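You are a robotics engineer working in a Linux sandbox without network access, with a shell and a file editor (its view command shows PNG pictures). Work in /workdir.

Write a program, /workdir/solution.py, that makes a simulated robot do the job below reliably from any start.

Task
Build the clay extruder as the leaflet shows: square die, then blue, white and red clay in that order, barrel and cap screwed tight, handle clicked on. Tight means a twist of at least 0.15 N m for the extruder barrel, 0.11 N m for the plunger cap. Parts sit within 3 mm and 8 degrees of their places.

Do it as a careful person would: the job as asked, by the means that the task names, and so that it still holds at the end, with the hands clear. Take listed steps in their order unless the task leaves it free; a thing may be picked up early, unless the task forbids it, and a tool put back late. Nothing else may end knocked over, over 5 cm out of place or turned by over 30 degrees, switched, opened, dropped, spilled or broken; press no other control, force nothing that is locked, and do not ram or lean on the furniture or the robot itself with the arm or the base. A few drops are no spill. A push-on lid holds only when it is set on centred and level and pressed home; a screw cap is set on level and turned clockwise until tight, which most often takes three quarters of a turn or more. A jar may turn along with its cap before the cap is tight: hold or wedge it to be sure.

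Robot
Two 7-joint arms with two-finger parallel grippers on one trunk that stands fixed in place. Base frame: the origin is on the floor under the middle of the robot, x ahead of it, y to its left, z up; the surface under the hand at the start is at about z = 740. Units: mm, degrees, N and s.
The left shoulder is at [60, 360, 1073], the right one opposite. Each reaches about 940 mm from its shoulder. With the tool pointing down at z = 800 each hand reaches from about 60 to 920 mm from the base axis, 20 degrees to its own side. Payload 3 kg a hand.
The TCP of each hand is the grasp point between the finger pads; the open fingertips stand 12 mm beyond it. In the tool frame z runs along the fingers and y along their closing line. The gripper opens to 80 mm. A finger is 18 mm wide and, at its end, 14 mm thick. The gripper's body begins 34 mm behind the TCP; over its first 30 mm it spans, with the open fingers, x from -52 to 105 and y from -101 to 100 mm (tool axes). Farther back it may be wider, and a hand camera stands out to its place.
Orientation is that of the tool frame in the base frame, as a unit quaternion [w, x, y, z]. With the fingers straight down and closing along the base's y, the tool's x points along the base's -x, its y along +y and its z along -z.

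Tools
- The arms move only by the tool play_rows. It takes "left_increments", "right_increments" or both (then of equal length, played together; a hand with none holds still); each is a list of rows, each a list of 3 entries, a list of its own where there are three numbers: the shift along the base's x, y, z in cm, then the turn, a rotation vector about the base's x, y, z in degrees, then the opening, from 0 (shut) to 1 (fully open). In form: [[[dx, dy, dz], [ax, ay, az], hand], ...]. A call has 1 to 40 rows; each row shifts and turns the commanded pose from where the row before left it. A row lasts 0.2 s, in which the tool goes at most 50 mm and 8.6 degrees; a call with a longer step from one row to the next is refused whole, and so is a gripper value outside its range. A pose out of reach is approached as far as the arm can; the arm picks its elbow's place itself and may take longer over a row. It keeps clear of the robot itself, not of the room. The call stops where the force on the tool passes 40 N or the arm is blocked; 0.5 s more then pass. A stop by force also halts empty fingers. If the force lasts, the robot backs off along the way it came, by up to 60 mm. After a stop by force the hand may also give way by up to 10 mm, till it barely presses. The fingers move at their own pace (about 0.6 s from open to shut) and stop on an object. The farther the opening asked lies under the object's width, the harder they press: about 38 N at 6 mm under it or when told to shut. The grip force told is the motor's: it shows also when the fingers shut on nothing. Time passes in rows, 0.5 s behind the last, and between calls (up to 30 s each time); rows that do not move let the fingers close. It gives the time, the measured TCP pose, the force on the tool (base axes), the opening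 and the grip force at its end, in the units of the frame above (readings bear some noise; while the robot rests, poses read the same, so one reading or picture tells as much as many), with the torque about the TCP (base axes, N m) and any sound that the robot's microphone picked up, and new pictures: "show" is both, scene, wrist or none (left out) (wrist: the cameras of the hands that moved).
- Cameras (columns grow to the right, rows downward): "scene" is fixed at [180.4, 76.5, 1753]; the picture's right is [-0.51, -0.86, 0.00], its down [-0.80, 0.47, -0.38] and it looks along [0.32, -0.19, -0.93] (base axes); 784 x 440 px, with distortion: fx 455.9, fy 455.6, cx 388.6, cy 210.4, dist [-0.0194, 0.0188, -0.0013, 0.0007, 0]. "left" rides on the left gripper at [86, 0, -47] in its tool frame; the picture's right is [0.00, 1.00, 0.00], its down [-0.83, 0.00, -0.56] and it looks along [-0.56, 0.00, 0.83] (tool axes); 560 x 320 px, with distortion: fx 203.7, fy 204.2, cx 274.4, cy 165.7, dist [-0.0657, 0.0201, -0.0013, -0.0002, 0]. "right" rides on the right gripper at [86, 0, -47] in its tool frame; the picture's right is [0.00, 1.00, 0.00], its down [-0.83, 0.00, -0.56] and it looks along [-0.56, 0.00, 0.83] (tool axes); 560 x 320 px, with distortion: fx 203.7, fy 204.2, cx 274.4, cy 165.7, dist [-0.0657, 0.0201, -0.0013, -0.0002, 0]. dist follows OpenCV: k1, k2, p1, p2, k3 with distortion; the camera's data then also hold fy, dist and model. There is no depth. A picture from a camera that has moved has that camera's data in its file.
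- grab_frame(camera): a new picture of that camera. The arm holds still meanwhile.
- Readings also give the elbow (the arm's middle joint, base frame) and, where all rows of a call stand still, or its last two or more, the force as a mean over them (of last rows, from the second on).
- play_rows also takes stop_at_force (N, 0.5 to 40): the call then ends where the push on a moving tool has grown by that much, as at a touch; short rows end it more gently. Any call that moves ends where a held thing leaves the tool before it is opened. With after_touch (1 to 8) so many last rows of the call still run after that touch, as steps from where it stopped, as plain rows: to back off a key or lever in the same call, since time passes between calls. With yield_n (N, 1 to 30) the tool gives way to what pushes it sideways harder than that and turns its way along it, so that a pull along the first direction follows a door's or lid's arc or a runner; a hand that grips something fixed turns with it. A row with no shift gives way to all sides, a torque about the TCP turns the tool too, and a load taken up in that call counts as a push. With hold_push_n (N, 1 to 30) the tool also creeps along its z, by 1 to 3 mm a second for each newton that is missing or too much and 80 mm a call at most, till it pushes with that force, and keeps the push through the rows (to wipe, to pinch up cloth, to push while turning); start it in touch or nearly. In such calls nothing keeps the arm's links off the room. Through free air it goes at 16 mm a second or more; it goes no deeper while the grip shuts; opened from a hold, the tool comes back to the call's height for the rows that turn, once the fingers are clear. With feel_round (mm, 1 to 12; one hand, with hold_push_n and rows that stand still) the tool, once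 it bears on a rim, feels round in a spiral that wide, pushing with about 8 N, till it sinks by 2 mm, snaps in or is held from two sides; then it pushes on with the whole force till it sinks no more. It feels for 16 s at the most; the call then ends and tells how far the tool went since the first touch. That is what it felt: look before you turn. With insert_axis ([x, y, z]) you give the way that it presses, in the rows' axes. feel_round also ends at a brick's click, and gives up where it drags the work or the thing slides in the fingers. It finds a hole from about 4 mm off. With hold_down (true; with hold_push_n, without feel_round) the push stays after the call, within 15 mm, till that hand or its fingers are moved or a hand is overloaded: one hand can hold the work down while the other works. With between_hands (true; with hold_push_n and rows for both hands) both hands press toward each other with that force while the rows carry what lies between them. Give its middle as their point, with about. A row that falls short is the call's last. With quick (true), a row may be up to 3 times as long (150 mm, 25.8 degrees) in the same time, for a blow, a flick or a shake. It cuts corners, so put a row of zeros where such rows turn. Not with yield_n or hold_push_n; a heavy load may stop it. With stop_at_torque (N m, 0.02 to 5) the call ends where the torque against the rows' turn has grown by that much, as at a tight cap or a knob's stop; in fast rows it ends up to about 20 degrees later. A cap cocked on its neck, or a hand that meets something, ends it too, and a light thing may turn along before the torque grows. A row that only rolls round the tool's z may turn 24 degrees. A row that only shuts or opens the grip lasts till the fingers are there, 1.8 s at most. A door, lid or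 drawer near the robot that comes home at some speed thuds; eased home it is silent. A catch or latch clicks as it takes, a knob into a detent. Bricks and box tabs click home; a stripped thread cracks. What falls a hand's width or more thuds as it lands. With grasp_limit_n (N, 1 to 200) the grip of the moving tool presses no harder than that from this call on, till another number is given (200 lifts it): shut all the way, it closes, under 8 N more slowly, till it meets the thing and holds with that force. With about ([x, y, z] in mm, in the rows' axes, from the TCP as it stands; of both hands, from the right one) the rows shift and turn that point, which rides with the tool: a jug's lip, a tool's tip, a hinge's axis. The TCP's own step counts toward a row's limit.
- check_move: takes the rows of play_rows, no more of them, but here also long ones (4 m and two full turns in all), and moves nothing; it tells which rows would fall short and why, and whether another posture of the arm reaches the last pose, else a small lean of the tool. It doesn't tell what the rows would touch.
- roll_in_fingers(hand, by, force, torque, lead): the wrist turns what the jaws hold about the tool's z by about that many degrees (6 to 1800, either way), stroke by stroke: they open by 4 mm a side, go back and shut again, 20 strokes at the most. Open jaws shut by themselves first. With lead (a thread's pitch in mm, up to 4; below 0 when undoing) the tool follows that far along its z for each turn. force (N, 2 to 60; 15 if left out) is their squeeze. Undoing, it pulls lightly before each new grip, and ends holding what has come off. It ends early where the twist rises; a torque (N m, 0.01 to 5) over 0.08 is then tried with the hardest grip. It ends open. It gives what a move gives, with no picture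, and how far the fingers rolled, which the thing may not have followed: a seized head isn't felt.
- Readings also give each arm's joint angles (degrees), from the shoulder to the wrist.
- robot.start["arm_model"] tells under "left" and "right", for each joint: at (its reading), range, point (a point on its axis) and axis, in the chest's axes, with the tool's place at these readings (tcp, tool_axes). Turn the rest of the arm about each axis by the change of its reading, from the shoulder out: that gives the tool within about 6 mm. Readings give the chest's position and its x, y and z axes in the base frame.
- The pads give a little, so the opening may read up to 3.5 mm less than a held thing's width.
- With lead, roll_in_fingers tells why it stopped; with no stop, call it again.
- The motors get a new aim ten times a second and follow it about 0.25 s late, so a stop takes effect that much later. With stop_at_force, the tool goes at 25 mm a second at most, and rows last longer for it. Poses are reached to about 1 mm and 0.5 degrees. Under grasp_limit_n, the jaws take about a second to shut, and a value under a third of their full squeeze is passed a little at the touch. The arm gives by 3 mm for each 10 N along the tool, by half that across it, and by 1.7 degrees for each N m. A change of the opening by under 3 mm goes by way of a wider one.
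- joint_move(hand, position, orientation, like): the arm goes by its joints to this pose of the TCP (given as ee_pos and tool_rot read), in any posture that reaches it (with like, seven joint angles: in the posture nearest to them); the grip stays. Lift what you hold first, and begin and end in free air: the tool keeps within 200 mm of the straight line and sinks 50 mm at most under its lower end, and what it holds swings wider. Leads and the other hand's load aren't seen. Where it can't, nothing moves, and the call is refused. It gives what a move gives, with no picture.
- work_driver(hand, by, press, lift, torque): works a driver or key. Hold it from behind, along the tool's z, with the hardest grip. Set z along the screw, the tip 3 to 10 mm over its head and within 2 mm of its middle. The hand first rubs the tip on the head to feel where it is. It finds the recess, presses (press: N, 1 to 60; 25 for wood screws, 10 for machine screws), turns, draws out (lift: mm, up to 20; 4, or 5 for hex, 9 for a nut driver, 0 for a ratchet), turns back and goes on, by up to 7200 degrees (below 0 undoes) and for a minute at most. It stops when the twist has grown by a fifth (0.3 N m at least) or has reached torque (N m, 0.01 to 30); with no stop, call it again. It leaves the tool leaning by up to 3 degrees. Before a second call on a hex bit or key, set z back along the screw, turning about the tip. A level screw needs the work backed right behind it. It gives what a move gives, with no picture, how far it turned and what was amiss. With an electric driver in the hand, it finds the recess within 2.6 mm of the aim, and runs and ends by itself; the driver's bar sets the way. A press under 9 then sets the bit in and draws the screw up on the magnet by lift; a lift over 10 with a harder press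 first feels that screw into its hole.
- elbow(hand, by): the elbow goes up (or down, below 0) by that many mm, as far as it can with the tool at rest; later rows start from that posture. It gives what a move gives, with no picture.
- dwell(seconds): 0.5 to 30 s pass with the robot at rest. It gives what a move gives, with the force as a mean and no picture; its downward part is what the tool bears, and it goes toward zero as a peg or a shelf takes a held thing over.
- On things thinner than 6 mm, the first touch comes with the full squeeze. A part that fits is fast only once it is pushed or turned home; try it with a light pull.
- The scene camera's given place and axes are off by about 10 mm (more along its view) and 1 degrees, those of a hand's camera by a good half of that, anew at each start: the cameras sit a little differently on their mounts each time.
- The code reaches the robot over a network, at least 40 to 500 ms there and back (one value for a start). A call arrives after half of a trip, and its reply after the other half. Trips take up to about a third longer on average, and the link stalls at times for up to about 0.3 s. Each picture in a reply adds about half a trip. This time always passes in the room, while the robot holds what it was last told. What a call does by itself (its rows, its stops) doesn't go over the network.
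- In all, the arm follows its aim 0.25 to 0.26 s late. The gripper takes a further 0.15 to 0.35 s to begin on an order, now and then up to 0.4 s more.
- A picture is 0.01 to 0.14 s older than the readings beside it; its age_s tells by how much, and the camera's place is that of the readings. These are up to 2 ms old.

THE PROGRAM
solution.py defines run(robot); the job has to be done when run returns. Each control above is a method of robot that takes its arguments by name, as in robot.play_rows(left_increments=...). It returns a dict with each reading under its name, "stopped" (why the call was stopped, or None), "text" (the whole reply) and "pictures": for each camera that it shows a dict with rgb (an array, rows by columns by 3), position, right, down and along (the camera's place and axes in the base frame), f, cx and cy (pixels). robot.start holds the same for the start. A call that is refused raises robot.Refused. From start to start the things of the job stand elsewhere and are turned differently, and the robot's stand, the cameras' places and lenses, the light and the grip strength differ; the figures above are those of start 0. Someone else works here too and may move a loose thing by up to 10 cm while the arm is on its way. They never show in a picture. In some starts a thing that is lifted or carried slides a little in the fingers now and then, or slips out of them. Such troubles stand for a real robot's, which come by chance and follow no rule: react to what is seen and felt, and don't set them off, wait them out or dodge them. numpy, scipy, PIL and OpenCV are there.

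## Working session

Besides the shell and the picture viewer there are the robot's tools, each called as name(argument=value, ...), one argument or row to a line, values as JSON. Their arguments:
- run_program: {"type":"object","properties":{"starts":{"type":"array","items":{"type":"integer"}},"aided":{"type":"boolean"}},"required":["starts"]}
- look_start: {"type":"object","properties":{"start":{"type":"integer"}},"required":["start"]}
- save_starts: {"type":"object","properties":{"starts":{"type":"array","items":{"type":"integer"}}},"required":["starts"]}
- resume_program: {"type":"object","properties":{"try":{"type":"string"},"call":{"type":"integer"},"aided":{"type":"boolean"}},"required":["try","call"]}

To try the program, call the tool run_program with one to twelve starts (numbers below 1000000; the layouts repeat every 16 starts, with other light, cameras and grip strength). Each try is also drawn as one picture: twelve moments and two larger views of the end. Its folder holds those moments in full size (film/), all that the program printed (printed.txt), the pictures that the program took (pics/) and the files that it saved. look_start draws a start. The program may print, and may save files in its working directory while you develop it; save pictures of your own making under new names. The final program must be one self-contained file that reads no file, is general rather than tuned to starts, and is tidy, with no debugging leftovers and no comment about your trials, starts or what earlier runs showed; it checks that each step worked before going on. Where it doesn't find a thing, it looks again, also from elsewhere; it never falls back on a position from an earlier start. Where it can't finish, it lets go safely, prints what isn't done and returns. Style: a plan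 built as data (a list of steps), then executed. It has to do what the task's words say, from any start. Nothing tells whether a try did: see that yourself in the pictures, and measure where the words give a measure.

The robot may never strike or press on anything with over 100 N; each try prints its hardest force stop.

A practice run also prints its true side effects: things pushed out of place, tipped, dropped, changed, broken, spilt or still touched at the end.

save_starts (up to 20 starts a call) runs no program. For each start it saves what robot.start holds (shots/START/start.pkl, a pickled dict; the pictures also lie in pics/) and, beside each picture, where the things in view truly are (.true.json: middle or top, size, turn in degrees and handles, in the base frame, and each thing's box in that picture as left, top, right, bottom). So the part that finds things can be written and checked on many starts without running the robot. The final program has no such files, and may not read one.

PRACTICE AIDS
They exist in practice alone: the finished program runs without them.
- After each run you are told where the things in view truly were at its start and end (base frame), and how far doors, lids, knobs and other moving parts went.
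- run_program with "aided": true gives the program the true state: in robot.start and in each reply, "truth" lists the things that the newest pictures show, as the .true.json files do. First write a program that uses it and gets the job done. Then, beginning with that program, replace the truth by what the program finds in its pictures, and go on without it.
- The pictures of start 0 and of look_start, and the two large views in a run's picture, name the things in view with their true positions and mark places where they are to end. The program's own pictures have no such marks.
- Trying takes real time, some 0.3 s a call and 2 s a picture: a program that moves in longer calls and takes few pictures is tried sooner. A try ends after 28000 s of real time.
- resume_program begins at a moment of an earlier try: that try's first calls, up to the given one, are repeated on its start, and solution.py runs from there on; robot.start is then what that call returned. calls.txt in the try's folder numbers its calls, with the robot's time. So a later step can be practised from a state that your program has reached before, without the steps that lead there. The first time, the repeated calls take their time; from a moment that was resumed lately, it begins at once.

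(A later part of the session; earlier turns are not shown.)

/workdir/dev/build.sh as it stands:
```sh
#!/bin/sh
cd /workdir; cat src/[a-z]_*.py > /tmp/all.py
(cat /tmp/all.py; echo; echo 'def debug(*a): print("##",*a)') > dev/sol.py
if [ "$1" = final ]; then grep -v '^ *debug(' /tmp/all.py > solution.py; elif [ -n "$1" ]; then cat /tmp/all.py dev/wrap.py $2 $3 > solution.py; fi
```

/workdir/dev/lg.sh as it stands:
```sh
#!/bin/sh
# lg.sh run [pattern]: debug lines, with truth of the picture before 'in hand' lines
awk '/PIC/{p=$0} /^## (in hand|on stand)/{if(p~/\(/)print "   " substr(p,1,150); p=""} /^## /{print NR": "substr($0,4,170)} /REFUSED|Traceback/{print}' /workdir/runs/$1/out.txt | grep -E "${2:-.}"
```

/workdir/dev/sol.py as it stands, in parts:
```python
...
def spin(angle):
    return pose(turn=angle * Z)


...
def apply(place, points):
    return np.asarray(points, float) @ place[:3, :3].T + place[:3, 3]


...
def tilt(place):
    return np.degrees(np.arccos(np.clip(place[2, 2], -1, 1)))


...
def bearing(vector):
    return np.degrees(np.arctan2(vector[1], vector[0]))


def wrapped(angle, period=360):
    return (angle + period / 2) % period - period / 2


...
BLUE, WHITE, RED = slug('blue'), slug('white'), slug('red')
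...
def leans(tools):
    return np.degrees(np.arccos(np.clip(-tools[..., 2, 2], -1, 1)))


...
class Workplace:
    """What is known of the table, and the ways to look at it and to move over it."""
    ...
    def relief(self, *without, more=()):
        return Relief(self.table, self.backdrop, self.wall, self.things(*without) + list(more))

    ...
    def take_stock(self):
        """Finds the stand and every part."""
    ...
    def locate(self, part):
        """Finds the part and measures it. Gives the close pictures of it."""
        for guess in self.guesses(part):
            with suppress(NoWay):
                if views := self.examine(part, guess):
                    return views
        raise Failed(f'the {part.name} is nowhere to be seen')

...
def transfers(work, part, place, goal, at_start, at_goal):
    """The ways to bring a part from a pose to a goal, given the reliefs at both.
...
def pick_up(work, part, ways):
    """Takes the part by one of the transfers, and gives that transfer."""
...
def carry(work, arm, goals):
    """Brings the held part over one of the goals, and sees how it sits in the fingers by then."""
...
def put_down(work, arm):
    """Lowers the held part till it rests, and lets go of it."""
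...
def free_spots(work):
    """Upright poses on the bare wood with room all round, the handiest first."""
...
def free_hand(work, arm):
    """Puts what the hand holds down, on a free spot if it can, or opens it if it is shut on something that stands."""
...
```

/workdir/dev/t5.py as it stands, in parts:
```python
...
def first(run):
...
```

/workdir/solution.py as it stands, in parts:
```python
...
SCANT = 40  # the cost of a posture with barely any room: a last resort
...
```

```bash
cd /workdir/dev; ./lg.sh 040_start142 'stroke|TROUBLE'; ./lg.sh 040_start131 'stroke|TROUBLE|way|examine|hover'
```

```text
170: stroke barrel 0.22  878.2 [-0.07 -0.03 -0.02] [4.2 1.7 5.5] [ 44.2 -22.9  76.6]
181: stroke barrel 0.22  878.2 [-0.05 -0.07  0.01] [5.1 1.5 5.6] [ 44.  -22.8  76.1]
190: stroke barrel 0.22  879.2 [-0.01  0.05 -0.03] [2.  0.  4.5] [ 44.1 -23.   76.3]
199: stroke barrel 0.22  879.1 [-0.04  0.15 -0.02] [6.7 3.3 4.1] [ 44.4 -23.3  76.7]
208: stroke barrel 0.22  878.8 [-0.07  0.17  0.01] [ 5.9 -0.1  6.6] [ 43.6 -22.1  77.2]
216: stroke barrel 0.22  878.3 [-0.06  0.14 -0.05] [3.4 4.2 5.7] [ 43.6 -22.4  76.4]
227: stroke barrel 0.22  878.2 [-0.02 -0.06 -0.01] [ 3.8 -0.4  5.2] [ 43.9 -22.8  76.7]
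239: stroke barrel 0.22 stopped in row 8  878.8 [-0.03 -0.07  0.02] [ 0.4 -0.1  0.1] [ 30.1  -4.2 -22.3]
419: stroke cap 0.12  956.8 [ 0.   -0.05  0.  ] [5.6 1.3 4.1] [ 43.4 -22.4  78.6]
430: stroke cap 0.12  955.7 [-0.01  0.    0.01] [2.3 2.9 6.1] [ 43.6 -22.8  78.5]
440: stroke cap 0.12  956.7 [0.02 0.03 0.02] [4.7 1.4 5.1] [ 42.8 -21.5  79.7]
449: stroke cap 0.12  957.5 [-0.01  0.04 -0.01] [6.6 1.5 6.6] [ 43.4 -22.4  78.8]
458: stroke cap 0.12  957.6 [-0.03 -0.03 -0.02] [ 4.8 -1.3  6.9] [ 43.5 -22.6  78.5]
469: stroke cap 0.12  958.1 [-0.03  0.08  0.01] [1.1 0.5 5.5] [ 42.3 -21.1  79.4]
481: stroke cap 0.12  957.6 [-0.01  0.04 -0.01] [3.7 1.9 5.1] [ 42.8 -21.6  78.9]
490: stroke cap 0.12 stopped in row 6  958.6 [-0.01  0.   -0.02] [ 1.  -0.9 -0.3] [ 29.5  -3.5 -36.6]
508: stroke cap 0.28 stopped in row 19 896.7 [ 0.02 -0.02 -0.05] [1.7 1.7 0.1] [ 37.7  -0.9 -60. ]
50: examine square die [521.5 237.4 760.9] 0 -1 0.83
56: way square die left 0.0 pitch 0 open 49.0 to [611. -30. 796.]
58: hover square die [-0.3  0.3  0. ] 0.82
85: STEP clear the way
90: examine blue clay [692.  -20.3 749.5] 90 -91 0.79
97: examine cap [502.7 -98.6 781.5] 0 32 0.81
101: way blue clay right 5.1 pitch 90 open 43.5 to [ 471. -220.  750.]
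103: hover blue clay [-0.8 -0.1 -0. ] 0.91
127: examine blue clay [ 472.5 -209.9  749.3] 90 -179 0.83
136: examine barrel [600.2 149.4 802.5] 0 2 0.95
139: way barrel left 0.0 pitch 0 open 50.0 to [611. -30. 796.]
141: hover barrel [ 0.2  0.3 -0. ] 0.98
177: stroke barrel 0.22  880.2 [-0.07  0.23  0.03] [-6.1 -5.4  6.8] [ 52.8 -23.7  79.8]
190: stroke barrel 0.22  880.5 [ 0.01 -0.01 -0.02] [-6.6 -2.1  5.5] [ 53.4 -24.5  79.6]
199: stroke barrel 0.22  880.1 [-0.01  0.01 -0.04] [-4.2 -2.4  5.1] [ 52.5 -23.3  79.9]
208: stroke barrel 0.22  880.2 [-0.07  0.02  0.02] [-6.  -1.3  5.3] [ 53.3 -24.2  80. ]
217: stroke barrel 0.22  880.4 [ 0.03 -0.02 -0.01] [-9.3 -2.5  5.4] [ 53.2 -24.3  79.2]
226: stroke barrel 0.22  879.8 [ 0.02 -0.03  0.01] [-8.5 -3.8  7.3] [ 52.5 -23.4  80.4]
236: stroke barrel 0.22  879.9 [ 0.05 -0.08  0.03] [-7.6 -4.4  5.1] [ 53.4 -24.3  80.1]
247: stroke barrel 0.22 stopped in row 8  880.7 [-0.07 -0.02 -0.18] [-0.2  1.9  0. ] [ 35.5  -4.9 -21.3]
261: examine blue clay [ 472.5 -210.   749.3] 90 -180 0.8
267: way blue clay right 8.6 pitch 45 open 43.0 to [611. -30. 893.]
269: hover blue clay [-1.   0.6 -0. ] 0.75
[233] joint_move REFUSED it found no way there; nothing moved
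305: examine white clay [ 629.4 -121.1  750.1] 0 13 0.77
311: way white clay left 1.5 pitch 0 open 43.0 to [611. -30. 893.]
313: hover white clay [0.2 0.5 0. ] 0.72
350: examine red clay [ 675.  -107.9  750. ] 0 -4 0.97
356: way red clay left 4.5 pitch 0 open 43.0 to [611. -30. 893.]
358: hover red clay [0. 0. 0.] 0.0
359: TROUBLE the red clay is no longer where it was
367: examine red clay [ 675.  -107.9  750. ] 0 -4 0.0
380: examine red clay [ 728.3 -187.6  750.2] 0 -1 0.76
383: way red clay right 5.2 pitch 30 open 43.0 to [611. -30. 893.]
385: hover red clay [-0.1  1.1  0. ] 0.97
419: examine cap [502.8 -98.4 781.5] 0 20 0.8
422: way cap right 0.0 pitch 0 open 34.5 to [611. -30. 893.]
424: hover cap [-0.  -0.3 -0. ] 0.93
463: stroke cap 0.12  957.9 [0.03 0.04 0.01] [-3.8  2.   6.9] [  12.7   26.8 -105.6]
473: stroke cap 0.12  958.4 [0.01 0.04 0.  ] [-1.9  1.5  6.1] [  12.6   26.8 -105.4]
483: stroke cap 0.12  957.7 [0.03 0.07 0.01] [-3.1  1.   6.6] [  12.8   26.7 -105.2]
492: stroke cap 0.12  958.4 [0.01 0.07 0.  ] [-3.7  0.6  5.9] [  12.9   26.5 -105.3]
509: stroke cap 0.12  957.6 [-0.01  0.06  0.05] [-7.   0.9  7.1] [  13.1   26.3 -105.3]
521: stroke cap 0.12  957.4 [-0.01  0.05  0.03] [-3.2  1.7  5.8] [  12.9   26.5 -105.5]
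530: stroke cap 0.12  957.9 [0.01 0.03 0.  ] [-6.6  2.3  6.6] [  12.7   26.7 -105.5]
539: stroke cap 0.12 stopped in row 4  959.1 [-0.03 -0.01 -0.09] [-1.  -0.5  0.2] [31.7  4.3 19.6]
559: stroke cap 0.42 stopped in row 12 896.6 [-0.01  0.03 -0.11] [0.3 0.  1.2] [25.2  1.3 58.3]
568: examine handle [ 665.2 -187.8  749.9] 0 54 0.7
571: way handle right 1.5 pitch 8 open 44.0 to [611. -30. 967.]
573: hover handle [ 0.1 -0.8 -0. ] 0.93
```

```bash
cd /workdir/dev; cat > x5.py <<'E'

def experiment(robot):
    import dataclasses
    work=Workplace(robot);work.take_stock()
    part=[p for p in (BLUE,WHITE,RED) if tilt(work.places[p])>45][0];askew=part.grips[-1]
    for r in (45,15,30,60,75,135):
        try:
            part.grips[:]=[dataclasses.replace(askew,rolls=(r,r+180))]
            work.locate(part);R=work.relief(part);q=work.places[part]
            goal=free_spots(work)[0]@spin(r*2)@part.stances[-1][0]
            ways=transfers(work,part,q,goal,R,R)
            way=pick_up(work,part,ways);w=way.arm.width;carry(work,way.arm,[way.goal]);put_down(work,way.arm)
            e=work.places[part];work.locate(part);n=work.places[part]
            print(r,'width',w,'pitch',round(leans(way.grasp)),'off',(apply(n,part.middle)-apply(e,part.middle)).round(),'tilt',round(tilt(n)),'turn',round(wrapped(bearing(n[:,2])-bearing(e[:,2]),180)))
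        except Failed as t:
            print(r,'FAILED',t)
            for arm in work.arms: free_hand(work,arm)
E
./build.sh dev dev/x5.py
```

```text
(no output)
```

run_program(
  starts=[131,137],
  aided=true,
)

```text
start 131: the program ran to its end; ended at 329 s after 179 calls; force stops 0; side effects: none; picture: runs/041_start131/film.png
truly, at the start (base frame, mm): square die middle [521.0, 237.0, 761.0], turned -91.0 degrees; clay slug middle [691.0, -20.0, 750.0], turned 89.0 degrees; clay slug middle [628.0, -121.0, 750.0], turned 104.0 degrees; clay slug middle [674.0, -108.0, 750.0], turned 56.0 degrees; extruder barrel middle [600.0, 149.0, 802.0], turned -91.0 degrees; plunger cap middle [502.0, -98.0, 781.0], turned -97.0 degrees; tee handle middle [664.0, -188.0, 750.0], turned 54.0 degrees; triangle die middle [520.0, 180.0, 761.0], turned -91.0 degrees; round die middle [520.0, 123.0, 761.0], turned -91.0 degrees; die board middle [560.0, 179.0, 755.0], turned -91.0 degrees; leaf rod middle [575.0, 338.0, 763.0], turned -103.0 degrees; small tile middle [575.0, -250.0, 743.0], turned -90.0 degrees; leaf rod middle [575.0, 397.0, 763.0], turned -80.0 degrees; leaf rod middle [650.0, 397.0, 763.0], turned -91.0 degrees; filler rod middle [575.0, 456.0, 763.0], turned -97.0 degrees; clay work tile middle [615.0, 455.0, 743.0], turned -90.0 degrees
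truly, at the end (base frame, mm): square die middle [521.0, 237.0, 761.0], turned -91.0 degrees; clay slug middle [470.0, -289.0, 750.0], turned -180.0 degrees; clay slug middle [628.0, -121.0, 750.0], turned 104.0 degrees; clay slug middle [674.0, -108.0, 750.0], turned 56.0 degrees; extruder barrel middle [600.0, 149.0, 802.0], turned -91.0 degrees; plunger cap middle [502.0, -98.0, 781.0], turned -97.0 degrees; tee handle middle [664.0, -188.0, 750.0], turned 54.0 degrees; small tile middle [575.0, -250.0, 743.0], turned -90.0 degrees; leaf rod middle [575.0, 397.0, 763.0], turned -80.0 degrees; leaf rod middle [575.0, 338.0, 763.0], turned -103.0 degrees; filler rod middle [575.0, 456.0, 763.0], turned -97.0 degrees; filler rod middle [575.0, 513.0, 763.0], turned -85.0 degrees; leaf rod middle [650.0, 397.0, 763.0], turned -91.0 degrees; triangle die middle [520.0, 180.0, 761.0], turned -91.0 degrees; clay work tile middle [615.0, 455.0, 743.0], turned -90.0 degrees; filler rod middle [575.0, 570.0, 763.0], turned -102.0 degrees
45 FAILED no free way to the blue clay
15 FAILED the blue clay is no longer where it was
30 width 23.8 pitch 0 off [ 1. -4.  0.] tilt 90 turn 29
60 width 23.8 pitch 23 off [1. 1. 0.] tilt 90 turn -1
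75 width 22.0 pitch 0 off [-2. -4.  1.] tilt 90 turn -4
135 width 25.5 pitch 0 off [1. 0. 0.] tilt 90 turn 0
calls 179 real 213 cpu 54

start 137: the program ran to its end; ended at 354 s after 193 calls; force stops 0; side effects: none; picture: runs/041_start137/film.png
truly, at the start (base frame, mm): square die middle [535.0, 206.0, 761.0], turned -94.0 degrees; clay slug middle [679.0, -302.0, 750.0], turned 44.0 degrees; clay slug middle [675.0, -185.0, 750.0], turned -10.0 degrees; clay slug middle [478.0, -343.0, 750.0], turned 91.0 degrees; extruder barrel middle [609.0, 114.0, 802.0], turned -94.0 degrees; plunger cap middle [529.0, -195.0, 781.0], turned 82.0 degrees; tee handle middle [368.0, -262.0, 750.0], turned 96.0 degrees; leaf rod middle [600.0, 347.0, 763.0], turned -91.0 degrees; leaf rod middle [525.0, 288.0, 763.0], turned -103.0 degrees; filler rod middle [605.0, 406.0, 763.0], turned -90.0 degrees; leaf rod middle [525.0, 347.0, 763.0], turned -80.0 degrees; small tile middle [539.0, -339.0, 743.0], turned -86.0 degrees; triangle die middle [532.0, 149.0, 761.0], turned -94.0 degrees; filler rod middle [525.0, 406.0, 763.0], turned -97.0 degrees; die board middle [571.0, 147.0, 755.0], turned -94.0 degrees; clay work tile middle [565.0, 405.0, 743.0], turned -90.0 degrees
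truly, at the end (base frame, mm): square die middle [535.0, 206.0, 761.0], turned -94.0 degrees; clay slug middle [679.0, -302.0, 750.0], turned 44.0 degrees; clay slug middle [675.0, -185.0, 750.0], turned -10.0 degrees; clay slug middle [442.0, -218.0, 750.0], turned -180.0 degrees; extruder barrel middle [609.0, 114.0, 802.0], turned -94.0 degrees; plunger cap middle [529.0, -195.0, 781.0], turned 82.0 degrees; tee handle middle [368.0, -262.0, 750.0], turned 96.0 degrees; small tile middle [539.0, -339.0, 743.0], turned -86.0 degrees; round die middle [528.0, 92.0, 761.0], turned -94.0 degrees; filler rod middle [525.0, 406.0, 763.0], turned -97.0 degrees; leaf rod middle [525.0, 347.0, 763.0], turned -80.0 degrees; filler rod middle [525.0, 463.0, 763.0], turned -85.0 degrees; leaf rod middle [525.0, 288.0, 763.0], turned -103.0 degrees; filler rod middle [525.0, 520.0, 763.0], turned -102.0 degrees; triangle die middle [532.0, 149.0, 761.0], turned -94.0 degrees; leaf rod middle [600.0, 347.0, 763.0], turned -91.0 degrees
45 width 24.9 pitch 0 off [0. 0. 0.] tilt 90 turn 4
15 FAILED no free way to the red clay
30 width 24.0 pitch 30 off [-0.  1.  0.] tilt 90 turn 0
60 width 24.6 pitch 0 off [-0. -2.  1.] tilt 90 turn -2
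75 width 19.5 pitch 0 off [ 4.  2. -0.] tilt 90 turn -14
135 width 25.3 pitch 0 off [2. 0. 1.] tilt 90 turn 2
calls 193 real 222 cpu 55
```

```bash
cd /workdir/dev; ./lg.sh 041_start137 | head -30; sed -n 50,90p ../runs/041_start137/out.txt | cut -c1-200
```

```text
49: examine red clay [ 479.2 -343.8  749.6] 90 -89 0.75
54: way red clay right 12.5 pitch 90 open 47.0 to [ 441. -210.  750.]
56: hover red clay [-0.3 -0.4  0. ] 0.84
   [63] PIC right [('clay slu', [441.0, -220.0, 775.0], 0.0, 90)]
67: in hand red clay [0.1 0.5 1. ] 0.91 1
68: held red clay [ 441.4 -220.4  774.4] 1
80: examine red clay [ 440.2 -220.1  749.4] 90 3 0.83
85: examine red clay [ 440.2 -220.2  749.5] 90 3 0.8
90: examine red clay [ 440.2 -220.1  749.5] 90 3 0.78
94: way red clay right 11.3 pitch 64 open 47.0 to [ 396. -149.  750.]
96: hover red clay [0.3 0.1 0. ] 0.76
   [95] PIC right [('clay slu', [400.0, -139.0, 776.0], -31.0, 90)]
106: in hand red clay [0.7 1.7 1.3] 0.82 1
107: held red clay [ 400.6 -139.7  775.7] 145
118: examine red clay [ 399.1 -139.4  749.4] 90 150 0.72
123: examine red clay [ 399.4 -139.4  749.5] 90 150 0.73
128: way red clay right 7.6 pitch 90 open 47.0 to [ 446. -229.  750.]
130: hover red clay [0.3 0.6 0. ] 0.84
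   [123] PIC right [('clay slu', [443.0, -220.0, 776.0], -153.0, 90)]
140: in hand red clay [  0.  -20.6  11.7] 0.26 16
141: held red clay [ 441.3 -220.   774.4] 180
153: examine red clay [ 440.7 -221.9  749.5] 90 -152 0.77
158: examine red clay [ 440.9 -222.   749.5] 90 -152 0.76
162: way red clay right 7.7 pitch 90 open 47.0 to [ 392. -135.  750.]
164: hover red clay [-0.  -0.1 -0. ] 0.7
   [152] PIC right [('clay slu', [404.0, -138.0, 774.0], -134.0, 90)]
175: in hand red clay [-0.  -7.3  0.9] 0.37 16
176: held red clay [ 401.8 -140.8  774.2] -4
188: examine red clay [ 404.  -137.9  749.5] 90 -134 0.78
193: examine red clay [ 404.  -138.   749.4] 90 -134 0.81
[49] 113s play r 2  [495.3, -362.4, 846.6] F [-0.1, 0.4, 0.5] Tz -0.03 w 80.0 E -364 
[50] 115s play r 3 {'grasp_limit_n': 200} [495.4, -362.4, 846.5] F [0.3, 1.6, -0.4] Tz 0.0 w 47.3 E -367 
[51] 118s join r 0  [479.0, -343.9, 847.2] F [-1.5, -0.4, 1.0] Tz -0.02 w 47.3 E -358 
[52] 119s play r 4  [480.4, -343.9, 786.0] F [0.0, 0.8, 0.1] Tz -0.02 w 47.3 E -353 
## way red clay right 12.5 pitch 90 open 47.0 to [ 441. -210.  750.]
[53] PIC right []
## hover red clay [-0.3 -0.4  0. ] 0.84
[54] 122s play r 5 {'stop_at_force': 6} [477.8, -343.9, 766.4] F [-0.3, -0.6, -0.6] Tz 0.0 w 47.3 E -353 
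[55] 123s play r 1 {'stop_at_force': 4} [479.6, -343.7, 763.7] F [0.5, -0.4, 0.0] Tz -0.02 w 47.3 E -354 
[56] 124s play r 1 {'stop_at_force': 4} [479.3, -344.0, 761.9] F [0.4, 0.7, -0.2] Tz -0.01 w 47.3 E -352 
[57] 125s play r 1 {'stop_at_force': 4} [478.7, -343.1, 760.2] F [-0.1, -0.9, 0.5] Tz 0.03 w 47.3 E -351 
[58] 127s play r 3 {'grasp_limit_n': 25} [478.6, -343.1, 760.1] F [0.5, -0.5, 0.4] Tz 0.0 w 24.9 E -351 
[59] 129s play r 6 {'stop_at_force': 15} [479.3, -344.0, 789.1] F [0.7, 0.2, -0.3] Tz -0.01 w 24.9 E -354 
[60] 130s play r 3  [479.3, -343.4, 860.2] F [-0.2, 0.9, 0.2] Tz -0.04 w 24.9 E -356 
[61] 134s join r 0  [440.6, -220.2, 860.5] F [-0.5, 0.9, -1.1] Tz 0.02 w 24.9 E -331 
[62] 135s play r 4  [441.5, -220.5, 785.0] F [-0.8, 0.6, 0.4] Tz -0.01 w 24.9 E -305 
[63] PIC right [('clay slu', [441.0, -220.0, 775.0], 0.0, 90)]
## in hand red clay [0.1 0.5 1. ] 0.91 1
## held red clay [ 441.4 -220.4  774.4] 1
[64] 138s play r 5 {'stop_at_force': 4} [440.6, -220.7, 764.5] F [0.3, 0.2, 0.5] Tz -0.01 w 24.9 E -299 
[65] 139s play r 1 {'stop_at_force': 4} [440.7, -220.8, 762.6] F [-0.6, 0.2, -0.4] Tz -0.01 w 24.9 E -298 
[66] 140s play r 1 {'stop_at_force': 4} [440.1, -220.0, 759.9] F [0.1, -0.2, 0.4] Tz -0.01 w 24.9 E -295 
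[67] 141s play r 1 {'stop_at_force': 4} [440.2, -220.2, 759.9] F [0.1, -0.3, -0.3] Tz -0.01 w 24.9 E -294 {'stopped': "stopped in row 1 (right hand): the force on the tool changed by as much as was as
[68] 143s play r 3 {'grasp_limit_n': 200} [440.3, -220.2, 759.9] F [-0.4, -0.1, 0.3] Tz -0.02 w 41.9 E -294 
[69] 144s play r 4  [440.2, -220.0, 850.4] F [0.5, 0.0, -0.5] Tz 0.01 w 41.9 E -325 
[70] 146s play r 3 {'grasp_limit_n': 200} [440.2, -219.9, 850.9] F [-0.6, -0.2, -0.1] Tz 0.01 w 79.7 E -327 
[71] 149s join r 0  [434.3, -213.3, 880.6] F [0.5, 0.4, -0.1] Tz 0.02 w 79.7 E -321 
[72] PIC right [('clay slu', [439.0, -219.0, 750.0], 2.0, 90)]
[73] 153s join r 0  [422.6, -186.0, 875.2] F [-0.4, -0.7, 0.1] Tz 0.04 w 79.7 E -327 
[74] PIC right []
## examine red clay [ 440.2 -220.1  749.4] 90 3 0.83
[75] 157s join r 0  [435.0, -213.5, 880.6] F [0.0, -0.3, -0.3] Tz 0.01 w 79.7 E -324 
[76] PIC right []
[77] 161s join r 0  [422.9, -186.5, 875.4] F [-0.2, 0.0, 0.3] Tz -0.01 w 79.7 E -327 
[78] PIC right []
## examine red clay [ 440.2 -220.2  749.5] 90 3 0.8
[79] 165s join r 0  [434.4, -213.4, 881.0] F [0.4, 0.1, 0.2] Tz 0.0 w 79.7 E -322 
[80] PIC right []
[81] 169s join r 0  [422.4, -186.3, 875.7] F [-0.3, -0.1, 0.4] Tz 0.01 w 79.7 E -328 
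[82] PIC right []
## examine red clay [ 440.2 -220.1  749.5] 90 3 0.78
```

```bash
cd /workdir
cp -r src dev/src_v28; dev/build.sh final; grep -c debug solution.py; awk 'length>120' solution.py | wc -l; python3 -c "import solution"
```

```text
0
0
```

run_program(
  starts=[144,145,146,147,148,149,150,151],
)

```text
start 144: the program ran to its end; ended at 862 s after 431 calls; force stops 0; side effects: none; picture: runs/042_start144/film.png
truly, at the start (base frame, mm): square die middle [506.0, 205.0, 761.0], turned -90.0 degrees; clay slug middle [552.0, 22.0, 750.0], turned -46.0 degrees; clay slug middle [671.0, -256.0, 750.0], turned -151.0 degrees; clay slug middle [395.0, -43.0, 750.0], turned -132.0 degrees; extruder barrel middle [586.0, 119.0, 802.0], turned -90.0 degrees; plunger cap middle [612.0, -238.0, 781.0], turned -78.0 degrees; tee handle middle [416.0, -228.0, 750.0], turned -84.0 degrees; leaf rod middle [525.0, 288.0, 763.0], turned -103.0 degrees; leaf rod middle [600.0, 347.0, 763.0], turned -91.0 degrees; leaf rod middle [525.0, 347.0, 763.0], turned -80.0 degrees; triangle die middle [506.0, 148.0, 761.0], turned -90.0 degrees; die board middle [546.0, 149.0, 755.0], turned -90.0 degrees; filler rod middle [605.0, 406.0, 763.0], turned -90.0 degrees; filler rod middle [525.0, 406.0, 763.0], turned -97.0 degrees; round die middle [507.0, 91.0, 761.0], turned -90.0 degrees; clay work tile middle [565.0, 405.0, 743.0], turned -90.0 degrees
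truly, at the end (base frame, mm): square die middle [560.0, -79.0, 785.0], turned -90.0 degrees; clay slug middle [560.0, -80.0, 798.0], turned -48.0 degrees; clay slug middle [560.0, -79.0, 818.0], turned -138.0 degrees; clay slug middle [560.0, -81.0, 838.0], turned -126.0 degrees; extruder barrel middle [560.0, -80.0, 840.0], turned -106.0 degrees; plunger cap middle [560.0, -80.0, 925.0], turned -87.0 degrees; tee handle middle [560.0, -80.0, 967.0], turned -90.0 degrees; filler rod middle [525.0, 406.0, 763.0], turned -97.0 degrees; leaf rod middle [525.0, 347.0, 763.0], turned -80.0 degrees; filler rod middle [525.0, 463.0, 763.0], turned -85.0 degrees; leaf rod middle [525.0, 288.0, 763.0], turned -103.0 degrees; filler rod middle [525.0, 520.0, 763.0], turned -102.0 degrees; small tile middle [525.0, -300.0, 743.0], turned -90.0 degrees; leaf rod middle [600.0, 347.0, 763.0], turned -91.0 degrees; filler rod middle [605.0, 406.0, 763.0], turned -90.0 degrees; clay work tile middle [565.0, 405.0, 743.0], turned -90.0 degrees

start 145: the program ran to its end; ended at 937 s after 511 calls; force stops 1, the hardest at 40 N; side effects: none; picture: runs/042_start145/film.png
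truly, at the start (base frame, mm): square die middle [572.0, 251.0, 761.0], turned -89.0 degrees; clay slug middle [553.0, -64.0, 753.0], turned -156.0 degrees; clay slug middle [717.0, -77.0, 750.0], turned -53.0 degrees; clay slug middle [641.0, -130.0, 750.0], turned -26.0 degrees; extruder barrel middle [653.0, 166.0, 802.0], turned -89.0 degrees; plunger cap middle [569.0, 68.0, 781.0], turned -80.0 degrees; tee handle middle [677.0, -284.0, 750.0], turned 167.0 degrees; leaf rod middle [575.0, 338.0, 763.0], turned -103.0 degrees; triangle die middle [573.0, 194.0, 761.0], turned -89.0 degrees; leaf rod middle [575.0, 397.0, 763.0], turned -80.0 degrees; round die middle [574.0, 137.0, 761.0], turned -89.0 degrees; die board middle [613.0, 195.0, 755.0], turned -89.0 degrees; leaf rod middle [650.0, 397.0, 763.0], turned -91.0 degrees; filler rod middle [575.0, 456.0, 763.0], turned -97.0 degrees; filler rod middle [655.0, 456.0, 763.0], turned -90.0 degrees; clay work tile middle [615.0, 455.0, 743.0], turned -90.0 degrees
truly, at the end (base frame, mm): extruder barrel middle [610.0, -30.0, 840.0], turned -108.0 degrees; plunger cap middle [610.0, -30.0, 925.0], turned -158.0 degrees; tee handle middle [610.0, -30.0, 967.0], turned 90.0 degrees; leaf rod middle [575.0, 397.0, 763.0], turned -80.0 degrees; leaf rod middle [575.0, 338.0, 763.0], turned -103.0 degrees; filler rod middle [575.0, 456.0, 763.0], turned -97.0 degrees; filler rod middle [575.0, 513.0, 763.0], turned -85.0 degrees; leaf rod middle [650.0, 397.0, 763.0], turned -91.0 degrees; clay work tile middle [615.0, 455.0, 743.0], turned -90.0 degrees; small tile middle [575.0, -250.0, 743.0], turned -90.0 degrees; filler rod middle [575.0, 570.0, 763.0], turned -102.0 degrees; filler rod middle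 [655.0, 456.0, 763.0], turned -90.0 degrees; triangle die middle [573.0, 194.0, 761.0], turned -89.0 degrees; filler rod middle [655.0, 513.0, 763.0], turned -91.0 degrees; die board middle [613.0, 195.0, 755.0], turned -89.0 degrees; round die middle [574.0, 137.0, 761.0], turned -89.0 degrees
drop in the red clay: the left arm was stopped: stopped (left hand): the force on the tool passed its limit at 40 N (the readings are from after the stop); the commanded pose is now the measured one

start 146: the program ran to its end; ended at 1033 s after 501 calls; force stops 0; side effects: none; picture: runs/042_start146/film.png
truly, at the start (base frame, mm): square die middle [574.0, 191.0, 761.0], turned -77.0 degrees; clay slug middle [825.0, 7.0, 750.0], turned 45.0 degrees; clay slug middle [896.0, -370.0, 750.0], turned -145.0 degrees; clay slug middle [765.0, -186.0, 750.0], turned 93.0 degrees; extruder barrel middle [672.0, 125.0, 802.0], turned -77.0 degrees; plunger cap middle [825.0, -123.0, 781.0], turned 5.0 degrees; tee handle middle [702.0, -99.0, 750.0], turned -17.0 degrees; triangle die middle [587.0, 136.0, 761.0], turned -77.0 degrees; round die middle [600.0, 80.0, 761.0], turned -77.0 degrees; small tile middle [675.0, -250.0, 743.0], turned -90.0 degrees; die board middle [626.0, 145.0, 755.0], turned -77.0 degrees; leaf rod middle [675.0, 338.0, 763.0], turned -103.0 degrees; leaf rod middle [675.0, 397.0, 763.0], turned -80.0 degrees
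truly, at the end (base frame, mm): square die middle [711.0, -29.0, 785.0], turned -92.0 degrees; clay slug middle [710.0, -29.0, 818.0], turned -141.0 degrees; clay slug middle [710.0, -30.0, 838.0], turned 83.0 degrees; extruder barrel middle [710.0, -30.0, 840.0], turned -85.0 degrees; plunger cap middle [710.0, -30.0, 925.0], turned 11.0 degrees; tee handle middle [710.0, -30.0, 967.0], turned 90.0 degrees; leaf rod middle [675.0, 397.0, 763.0], turned -80.0 degrees; leaf rod middle [675.0, 338.0, 763.0], turned -103.0 degrees; filler rod middle [675.0, 456.0, 763.0], turned -97.0 degrees; filler rod middle [675.0, 513.0, 763.0], turned -85.0 degrees; triangle die middle [587.0, 136.0, 761.0], turned -77.0 degrees

start 147: the program ran to its end; ended at 651 s after 362 calls; force stops 0; side effects: none; picture: runs/042_start147/film.png
truly, at the start (base frame, mm): square die middle [521.0, 237.0, 761.0], turned -91.0 degrees; clay slug middle [691.0, -20.0, 750.0], turned 89.0 degrees; clay slug middle [628.0, -121.0, 750.0], turned 104.0 degrees; clay slug middle [674.0, -108.0, 750.0], turned 56.0 degrees; extruder barrel middle [600.0, 149.0, 802.0], turned -91.0 degrees; plunger cap middle [502.0, -98.0, 781.0], turned -97.0 degrees; tee handle middle [664.0, -188.0, 750.0], turned 54.0 degrees; leaf rod middle [575.0, 338.0, 763.0], turned -103.0 degrees; leaf rod middle [575.0, 397.0, 763.0], turned -80.0 degrees; leaf rod middle [650.0, 397.0, 763.0], turned -91.0 degrees; filler rod middle [575.0, 456.0, 763.0], turned -97.0 degrees; filler rod middle [655.0, 456.0, 763.0], turned -90.0 degrees; clay work tile middle [615.0, 455.0, 743.0], turned -90.0 degrees; filler rod middle [575.0, 513.0, 763.0], turned -85.0 degrees; triangle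 die middle [520.0, 180.0, 761.0], turned -91.0 degrees; filler rod middle [655.0, 513.0, 763.0], turned -91.0 degrees
truly, at the end (base frame, mm): clay slug middle [609.0, -30.0, 818.0], turned 114.0 degrees; clay slug middle [674.0, -108.0, 750.0], turned 56.0 degrees; extruder barrel middle [610.0, -30.0, 840.0], turned -94.0 degrees; plunger cap middle [502.0, -98.0, 781.0], turned -97.0 degrees; tee handle middle [664.0, -188.0, 750.0], turned 54.0 degrees; leaf rod middle [575.0, 397.0, 763.0], turned -80.0 degrees; leaf rod middle [575.0, 338.0, 763.0], turned -103.0 degrees; filler rod middle [575.0, 456.0, 763.0], turned -97.0 degrees; filler rod middle [575.0, 513.0, 763.0], turned -85.0 degrees; leaf rod middle [650.0, 397.0, 763.0], turned -91.0 degrees; triangle die middle [520.0, 180.0, 761.0], turned -91.0 degrees; small tile middle [575.0, -250.0, 743.0], turned -90.0 degrees; clay work tile middle [615.0, 455.0, 743.0], turned -90.0 degrees; filler rod middle [575.0, 570.0, 763.0], turned -102.0 degrees; filler rod middle [655.0, 456.0, 763.0], turned -90.0 degrees; filler rod middle [655.0, 513.0, 763.0], turned -91.0 degrees
drop in the red clay: the red clay is no longer where it was
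drop in the red clay: the red clay is no longer where it was
drop in the red clay: the red clay is no longer where it was
drop in the red clay: the red clay is no longer where it was
drop in the red clay: the red clay is no longer where it was
drop in the red clay: the red clay is no longer where it was
Not done: drop in the red clay; screw the cap on; tighten the cap and the barrel; click the handle on

start 148: the program ran to its end; ended at 756 s after 427 calls; force stops 0; side effects: none; picture: runs/042_start148/film.png
truly, at the start (base frame, mm): square die middle [642.0, 211.0, 761.0], turned -91.0 degrees; clay slug middle [503.0, -187.0, 750.0], turned -69.0 degrees; clay slug middle [446.0, -328.0, 750.0], turned -7.0 degrees; clay slug middle [594.0, -9.0, 750.0], turned -10.0 degrees; extruder barrel middle [720.0, 123.0, 802.0], turned -91.0 degrees; plunger cap middle [562.0, -62.0, 781.0], turned 54.0 degrees; tee handle middle [708.0, -456.0, 750.0], turned 111.0 degrees; small tile middle [625.0, -300.0, 743.0], turned -90.0 degrees; round die middle [640.0, 97.0, 761.0], turned -91.0 degrees; triangle die middle [641.0, 154.0, 761.0], turned -91.0 degrees; die board middle [681.0, 153.0, 755.0], turned -91.0 degrees; leaf rod middle [625.0, 288.0, 763.0], turned -103.0 degrees
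truly, at the end (base frame, mm): extruder barrel middle [660.0, -80.0, 840.0], turned -108.0 degrees; plunger cap middle [660.0, -80.0, 925.0], turned 47.0 degrees; tee handle middle [660.0, -80.0, 967.0], turned -90.0 degrees; filler rod middle [625.0, 406.0, 763.0], turned -97.0 degrees; leaf rod middle [625.0, 347.0, 763.0], turned -80.0 degrees; filler rod middle [625.0, 463.0, 763.0], turned -85.0 degrees; leaf rod middle [625.0, 288.0, 763.0], turned -103.0 degrees; filler rod middle [625.0, 520.0, 763.0], turned -102.0 degrees; small tile middle [625.0, -300.0, 743.0], turned -90.0 degrees; clay work tile middle [665.0, 405.0, 743.0], turned -90.0 degrees; leaf rod middle [700.0, 347.0, 763.0], turned -91.0 degrees; filler rod middle [705.0, 406.0, 763.0], turned -90.0 degrees; filler rod middle [705.0, 463.0, 763.0], turned -91.0 degrees

start 149: the program ran to its end; ended at 816 s after 439 calls; force stops 0; side effects: none; picture: runs/042_start149/film.png
truly, at the start (base frame, mm): square die middle [574.0, 220.0, 761.0], turned -96.0 degrees; clay slug middle [754.0, -46.0, 750.0], turned -73.0 degrees; clay slug middle [728.0, -156.0, 750.0], turned -28.0 degrees; clay slug middle [488.0, -331.0, 750.0], turned -32.0 degrees; extruder barrel middle [644.0, 124.0, 802.0], turned -96.0 degrees; plunger cap middle [481.0, -55.0, 781.0], turned 35.0 degrees; tee handle middle [457.0, -263.0, 750.0], turned 137.0 degrees; small tile middle [575.0, -250.0, 743.0], turned -90.0 degrees; triangle die middle [568.0, 163.0, 761.0], turned -96.0 degrees; round die middle [562.0, 106.0, 761.0], turned -96.0 degrees; die board middle [608.0, 159.0, 755.0], turned -96.0 degrees; leaf rod middle [575.0, 338.0, 763.0], turned -103.0 degrees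; leaf rod middle [575.0, 397.0, 763.0], turned -80.0 degrees; leaf rod middle [650.0, 397.0, 763.0], turned -91.0 degrees; filler rod middle [575.0, 456.0, 763.0], turned -97.0 degrees; filler rod middle [655.0, 456.0, 763.0], turned -90.0 degrees
truly, at the end (base frame, mm): square die middle [610.0, -30.0, 785.0], turned -89.0 degrees; clay slug middle [610.0, -31.0, 798.0], turned -70.0 degrees; clay slug middle [610.0, -31.0, 818.0], turned -21.0 degrees; extruder barrel middle [610.0, -30.0, 840.0], turned -118.0 degrees; plunger cap middle [610.0, -30.0, 925.0], turned 23.0 degrees; tee handle middle [610.0, -30.0, 967.0], turned 90.0 degrees; leaf rod middle [575.0, 397.0, 763.0], turned -80.0 degrees; leaf rod middle [575.0, 338.0, 763.0], turned -103.0 degrees; filler rod middle [575.0, 456.0, 763.0], turned -97.0 degrees; filler rod middle [575.0, 513.0, 763.0], turned -85.0 degrees; leaf rod middle [650.0, 397.0, 763.0], turned -91.0 degrees; small tile middle [575.0, -250.0, 743.0], turned -90.0 degrees; clay work tile middle [615.0, 455.0, 743.0], turned -90.0 degrees; filler rod middle [575.0, 570.0, 763.0], turned -102.0 degrees; filler rod middle [655.0, 456.0, 763.0], turned -90.0 degrees; filler rod middle [655.0, 513.0, 763.0], turned -91.0 degrees

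start 150: the program ran to its end; ended at 812 s after 449 calls; force stops 0; side effects: none; picture: runs/042_start150/film.png
truly, at the start (base frame, mm): square die middle [643.0, 189.0, 761.0], turned -79.0 degrees; clay slug middle [479.0, -43.0, 750.0], turned 1.0 degrees; clay slug middle [614.0, -120.0, 756.0], turned 98.0 degrees; clay slug middle [486.0, -376.0, 750.0], turned 150.0 degrees; extruder barrel middle [738.0, 118.0, 802.0], turned -79.0 degrees; plunger cap middle [581.0, -15.0, 781.0], turned -91.0 degrees; tee handle middle [767.0, -172.0, 750.0], turned 103.0 degrees; small tile middle [622.0, -212.0, 743.0], turned -96.0 degrees; leaf rod middle [625.0, 338.0, 763.0], turned -103.0 degrees; leaf rod middle [625.0, 397.0, 763.0], turned -80.0 degrees; leaf rod middle [700.0, 397.0, 763.0], turned -91.0 degrees; triangle die middle [654.0, 133.0, 761.0], turned -79.0 degrees; filler rod middle [625.0, 456.0, 763.0], turned -97.0 degrees; die board middle [693.0, 140.0, 755.0], turned -79.0 degrees; filler rod middle [705.0, 456.0, 763.0], turned -90.0 degrees; round die middle [665.0, 77.0, 761.0], turned -79.0 degrees
truly, at the end (base frame, mm): extruder barrel middle [660.0, -30.0, 840.0], turned -88.0 degrees; plunger cap middle [660.0, -30.0, 925.0], turned -81.0 degrees; tee handle middle [660.0, -30.0, 967.0], turned 90.0 degrees; leaf rod middle [625.0, 397.0, 763.0], turned -80.0 degrees; leaf rod middle [625.0, 338.0, 763.0], turned -103.0 degrees; filler rod middle [625.0, 456.0, 763.0], turned -97.0 degrees; filler rod middle [625.0, 513.0, 763.0], turned -85.0 degrees; filler rod middle [625.0, 570.0, 763.0], turned -102.0 degrees; clay work tile middle [665.0, 455.0, 743.0], turned -90.0 degrees; leaf rod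 middle [700.0, 397.0, 763.0], turned -91.0 degrees; small tile middle [622.0, -212.0, 743.0], turned -96.0 degrees; filler rod middle [705.0, 456.0, 763.0], turned -90.0 degrees

start 151: the program ran to its end; ended at 861 s after 481 calls; force stops 2, the hardest at 40 N; side effects: none; picture: runs/042_start151/film.png
truly, at the start (base frame, mm): square die middle [763.0, 162.0, 761.0], turned -102.0 degrees; clay slug middle [844.0, -220.0, 750.0], turned 9.0 degrees; clay slug middle [840.0, -290.0, 750.0], turned -153.0 degrees; clay slug middle [811.0, -387.0, 750.0], turned 142.0 degrees; extruder barrel middle [824.0, 61.0, 802.0], turned -102.0 degrees; plunger cap middle [862.0, -70.0, 781.0], turned 33.0 degrees; tee handle middle [668.0, -70.0, 750.0], turned 136.0 degrees; leaf rod middle [725.0, 238.0, 763.0], turned -103.0 degrees; leaf rod middle [725.0, 297.0, 763.0], turned -80.0 degrees; filler rod middle [725.0, 356.0, 763.0], turned -97.0 degrees; leaf rod middle [800.0, 297.0, 763.0], turned -91.0 degrees; filler rod middle [725.0, 413.0, 763.0], turned -85.0 degrees; triangle die middle [752.0, 106.0, 761.0], turned -102.0 degrees; filler rod middle [805.0, 356.0, 763.0], turned -90.0 degrees; clay work tile middle [765.0, 355.0, 743.0], turned -90.0 degrees; filler rod middle [725.0, 470.0, 763.0], turned -102.0 degrees
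truly, at the end (base frame, mm): extruder barrel middle [760.0, -130.0, 840.0], turned 91.0 degrees; plunger cap middle [760.0, -130.0, 925.0], turned 24.0 degrees; tee handle middle [760.0, -130.0, 967.0], turned -90.0 degrees; filler rod middle [725.0, 413.0, 763.0], turned -85.0 degrees; filler rod middle [725.0, 356.0, 763.0], turned -97.0 degrees
screw the barrel in: the barrel does not go in
```

```bash
cd /workdir/runs; tail -42 042_start147/calls.txt | cut -c1-220; ls 042_start147/pics | tail -12; grep -n -i "passed its" 042_start145/calls.txt 042_start151/calls.txt | cut -c1-400; head -c 700 042_start147/pics/$(ls 042_start147/pics | grep json | tail -1)
```

```text
320 582.7 s grab_frame
321 584.2 s play_rows
322 585.8 s play_rows
323 587.6 s joint_move
324 587.7 s grab_frame
325 591.0 s joint_move
326 591.1 s grab_frame
327 594.2 s play_rows
328 596.2 s joint_move
329 597.5 s play_rows
330 597.6 s grab_frame
331 599.2 s play_rows
332 600.8 s play_rows
333 602.7 s joint_move
334 602.7 s grab_frame
335 606.1 s joint_move
336 606.1 s grab_frame
337 609.2 s play_rows
338 611.0 s joint_move
339 612.4 s play_rows
340 612.4 s grab_frame
341 614.0 s play_rows
342 615.6 s play_rows
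343 617.7 s joint_move
344 617.8 s grab_frame
345 621.1 s joint_move
346 621.2 s grab_frame
347 624.4 s play_rows
348 627.1 s joint_move
349 628.3 s play_rows
350 628.4 s grab_frame
351 629.7 s play_rows
352 631.3 s play_rows
353 634.3 s joint_move
354 634.3 s grab_frame
355 637.7 s joint_move
356 637.7 s grab_frame
357 643.7 s play_rows
358 645.7 s joint_move
359 647.1 s play_rows
360 647.1 s grab_frame
361 651.0 s joint_move
386_right.json
386_right.png
388_right.json
388_right.png
392_right.json
392_right.png
396_right.json
396_right.png
398_right.json
398_right.png
402_right.json
402_right.png
{"position": [589.8, -102.0, 840.3], "right": [0.0971, 0.9953, 0.0082], "down": [0.8214, -0.0848, 0.564], "along": [0.5621, -0.048, -0.8257], "f": 203.7, "cx": 274.4, "cy": 165.7, "fy": 204.2, "dist": [-0.0657, 0.0201, -0.0013, -0.0002, 0], "model": "radial", "age_s": 0.043}
```

```bash
cd /workdir/runs/042_start147/pics; ls *.png | tail -20 | tr '\n' ' '; python3 - <<'E'
import cv2,glob,numpy as np
fs=sorted(glob.glob('*.png'))[-18:]
ims=[cv2.imread(f) for f in fs]
for f,i in zip(fs,ims): cv2.putText(i,f,(5,20),0,.6,(0,255,255),2)
sel=[ims[k] for k in (0,1,2,5,8,17)]
cv2.imwrite('/tmp/m.png',np.vstack([np.hstack(sel[k:k+2]) for k in (0,2,4)]))
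E
```

```text
325_left.png 340_right.png 343_right.png 345_right.png 349_right.png 354_right.png 356_right.png 360_right.png 365_right.png 367_right.png 371_right.png 375_right.png 377_right.png 381_right.png 386_right.png 388_right.png 392_right.png 396_right.png 398_right.png 402_right.png 
```

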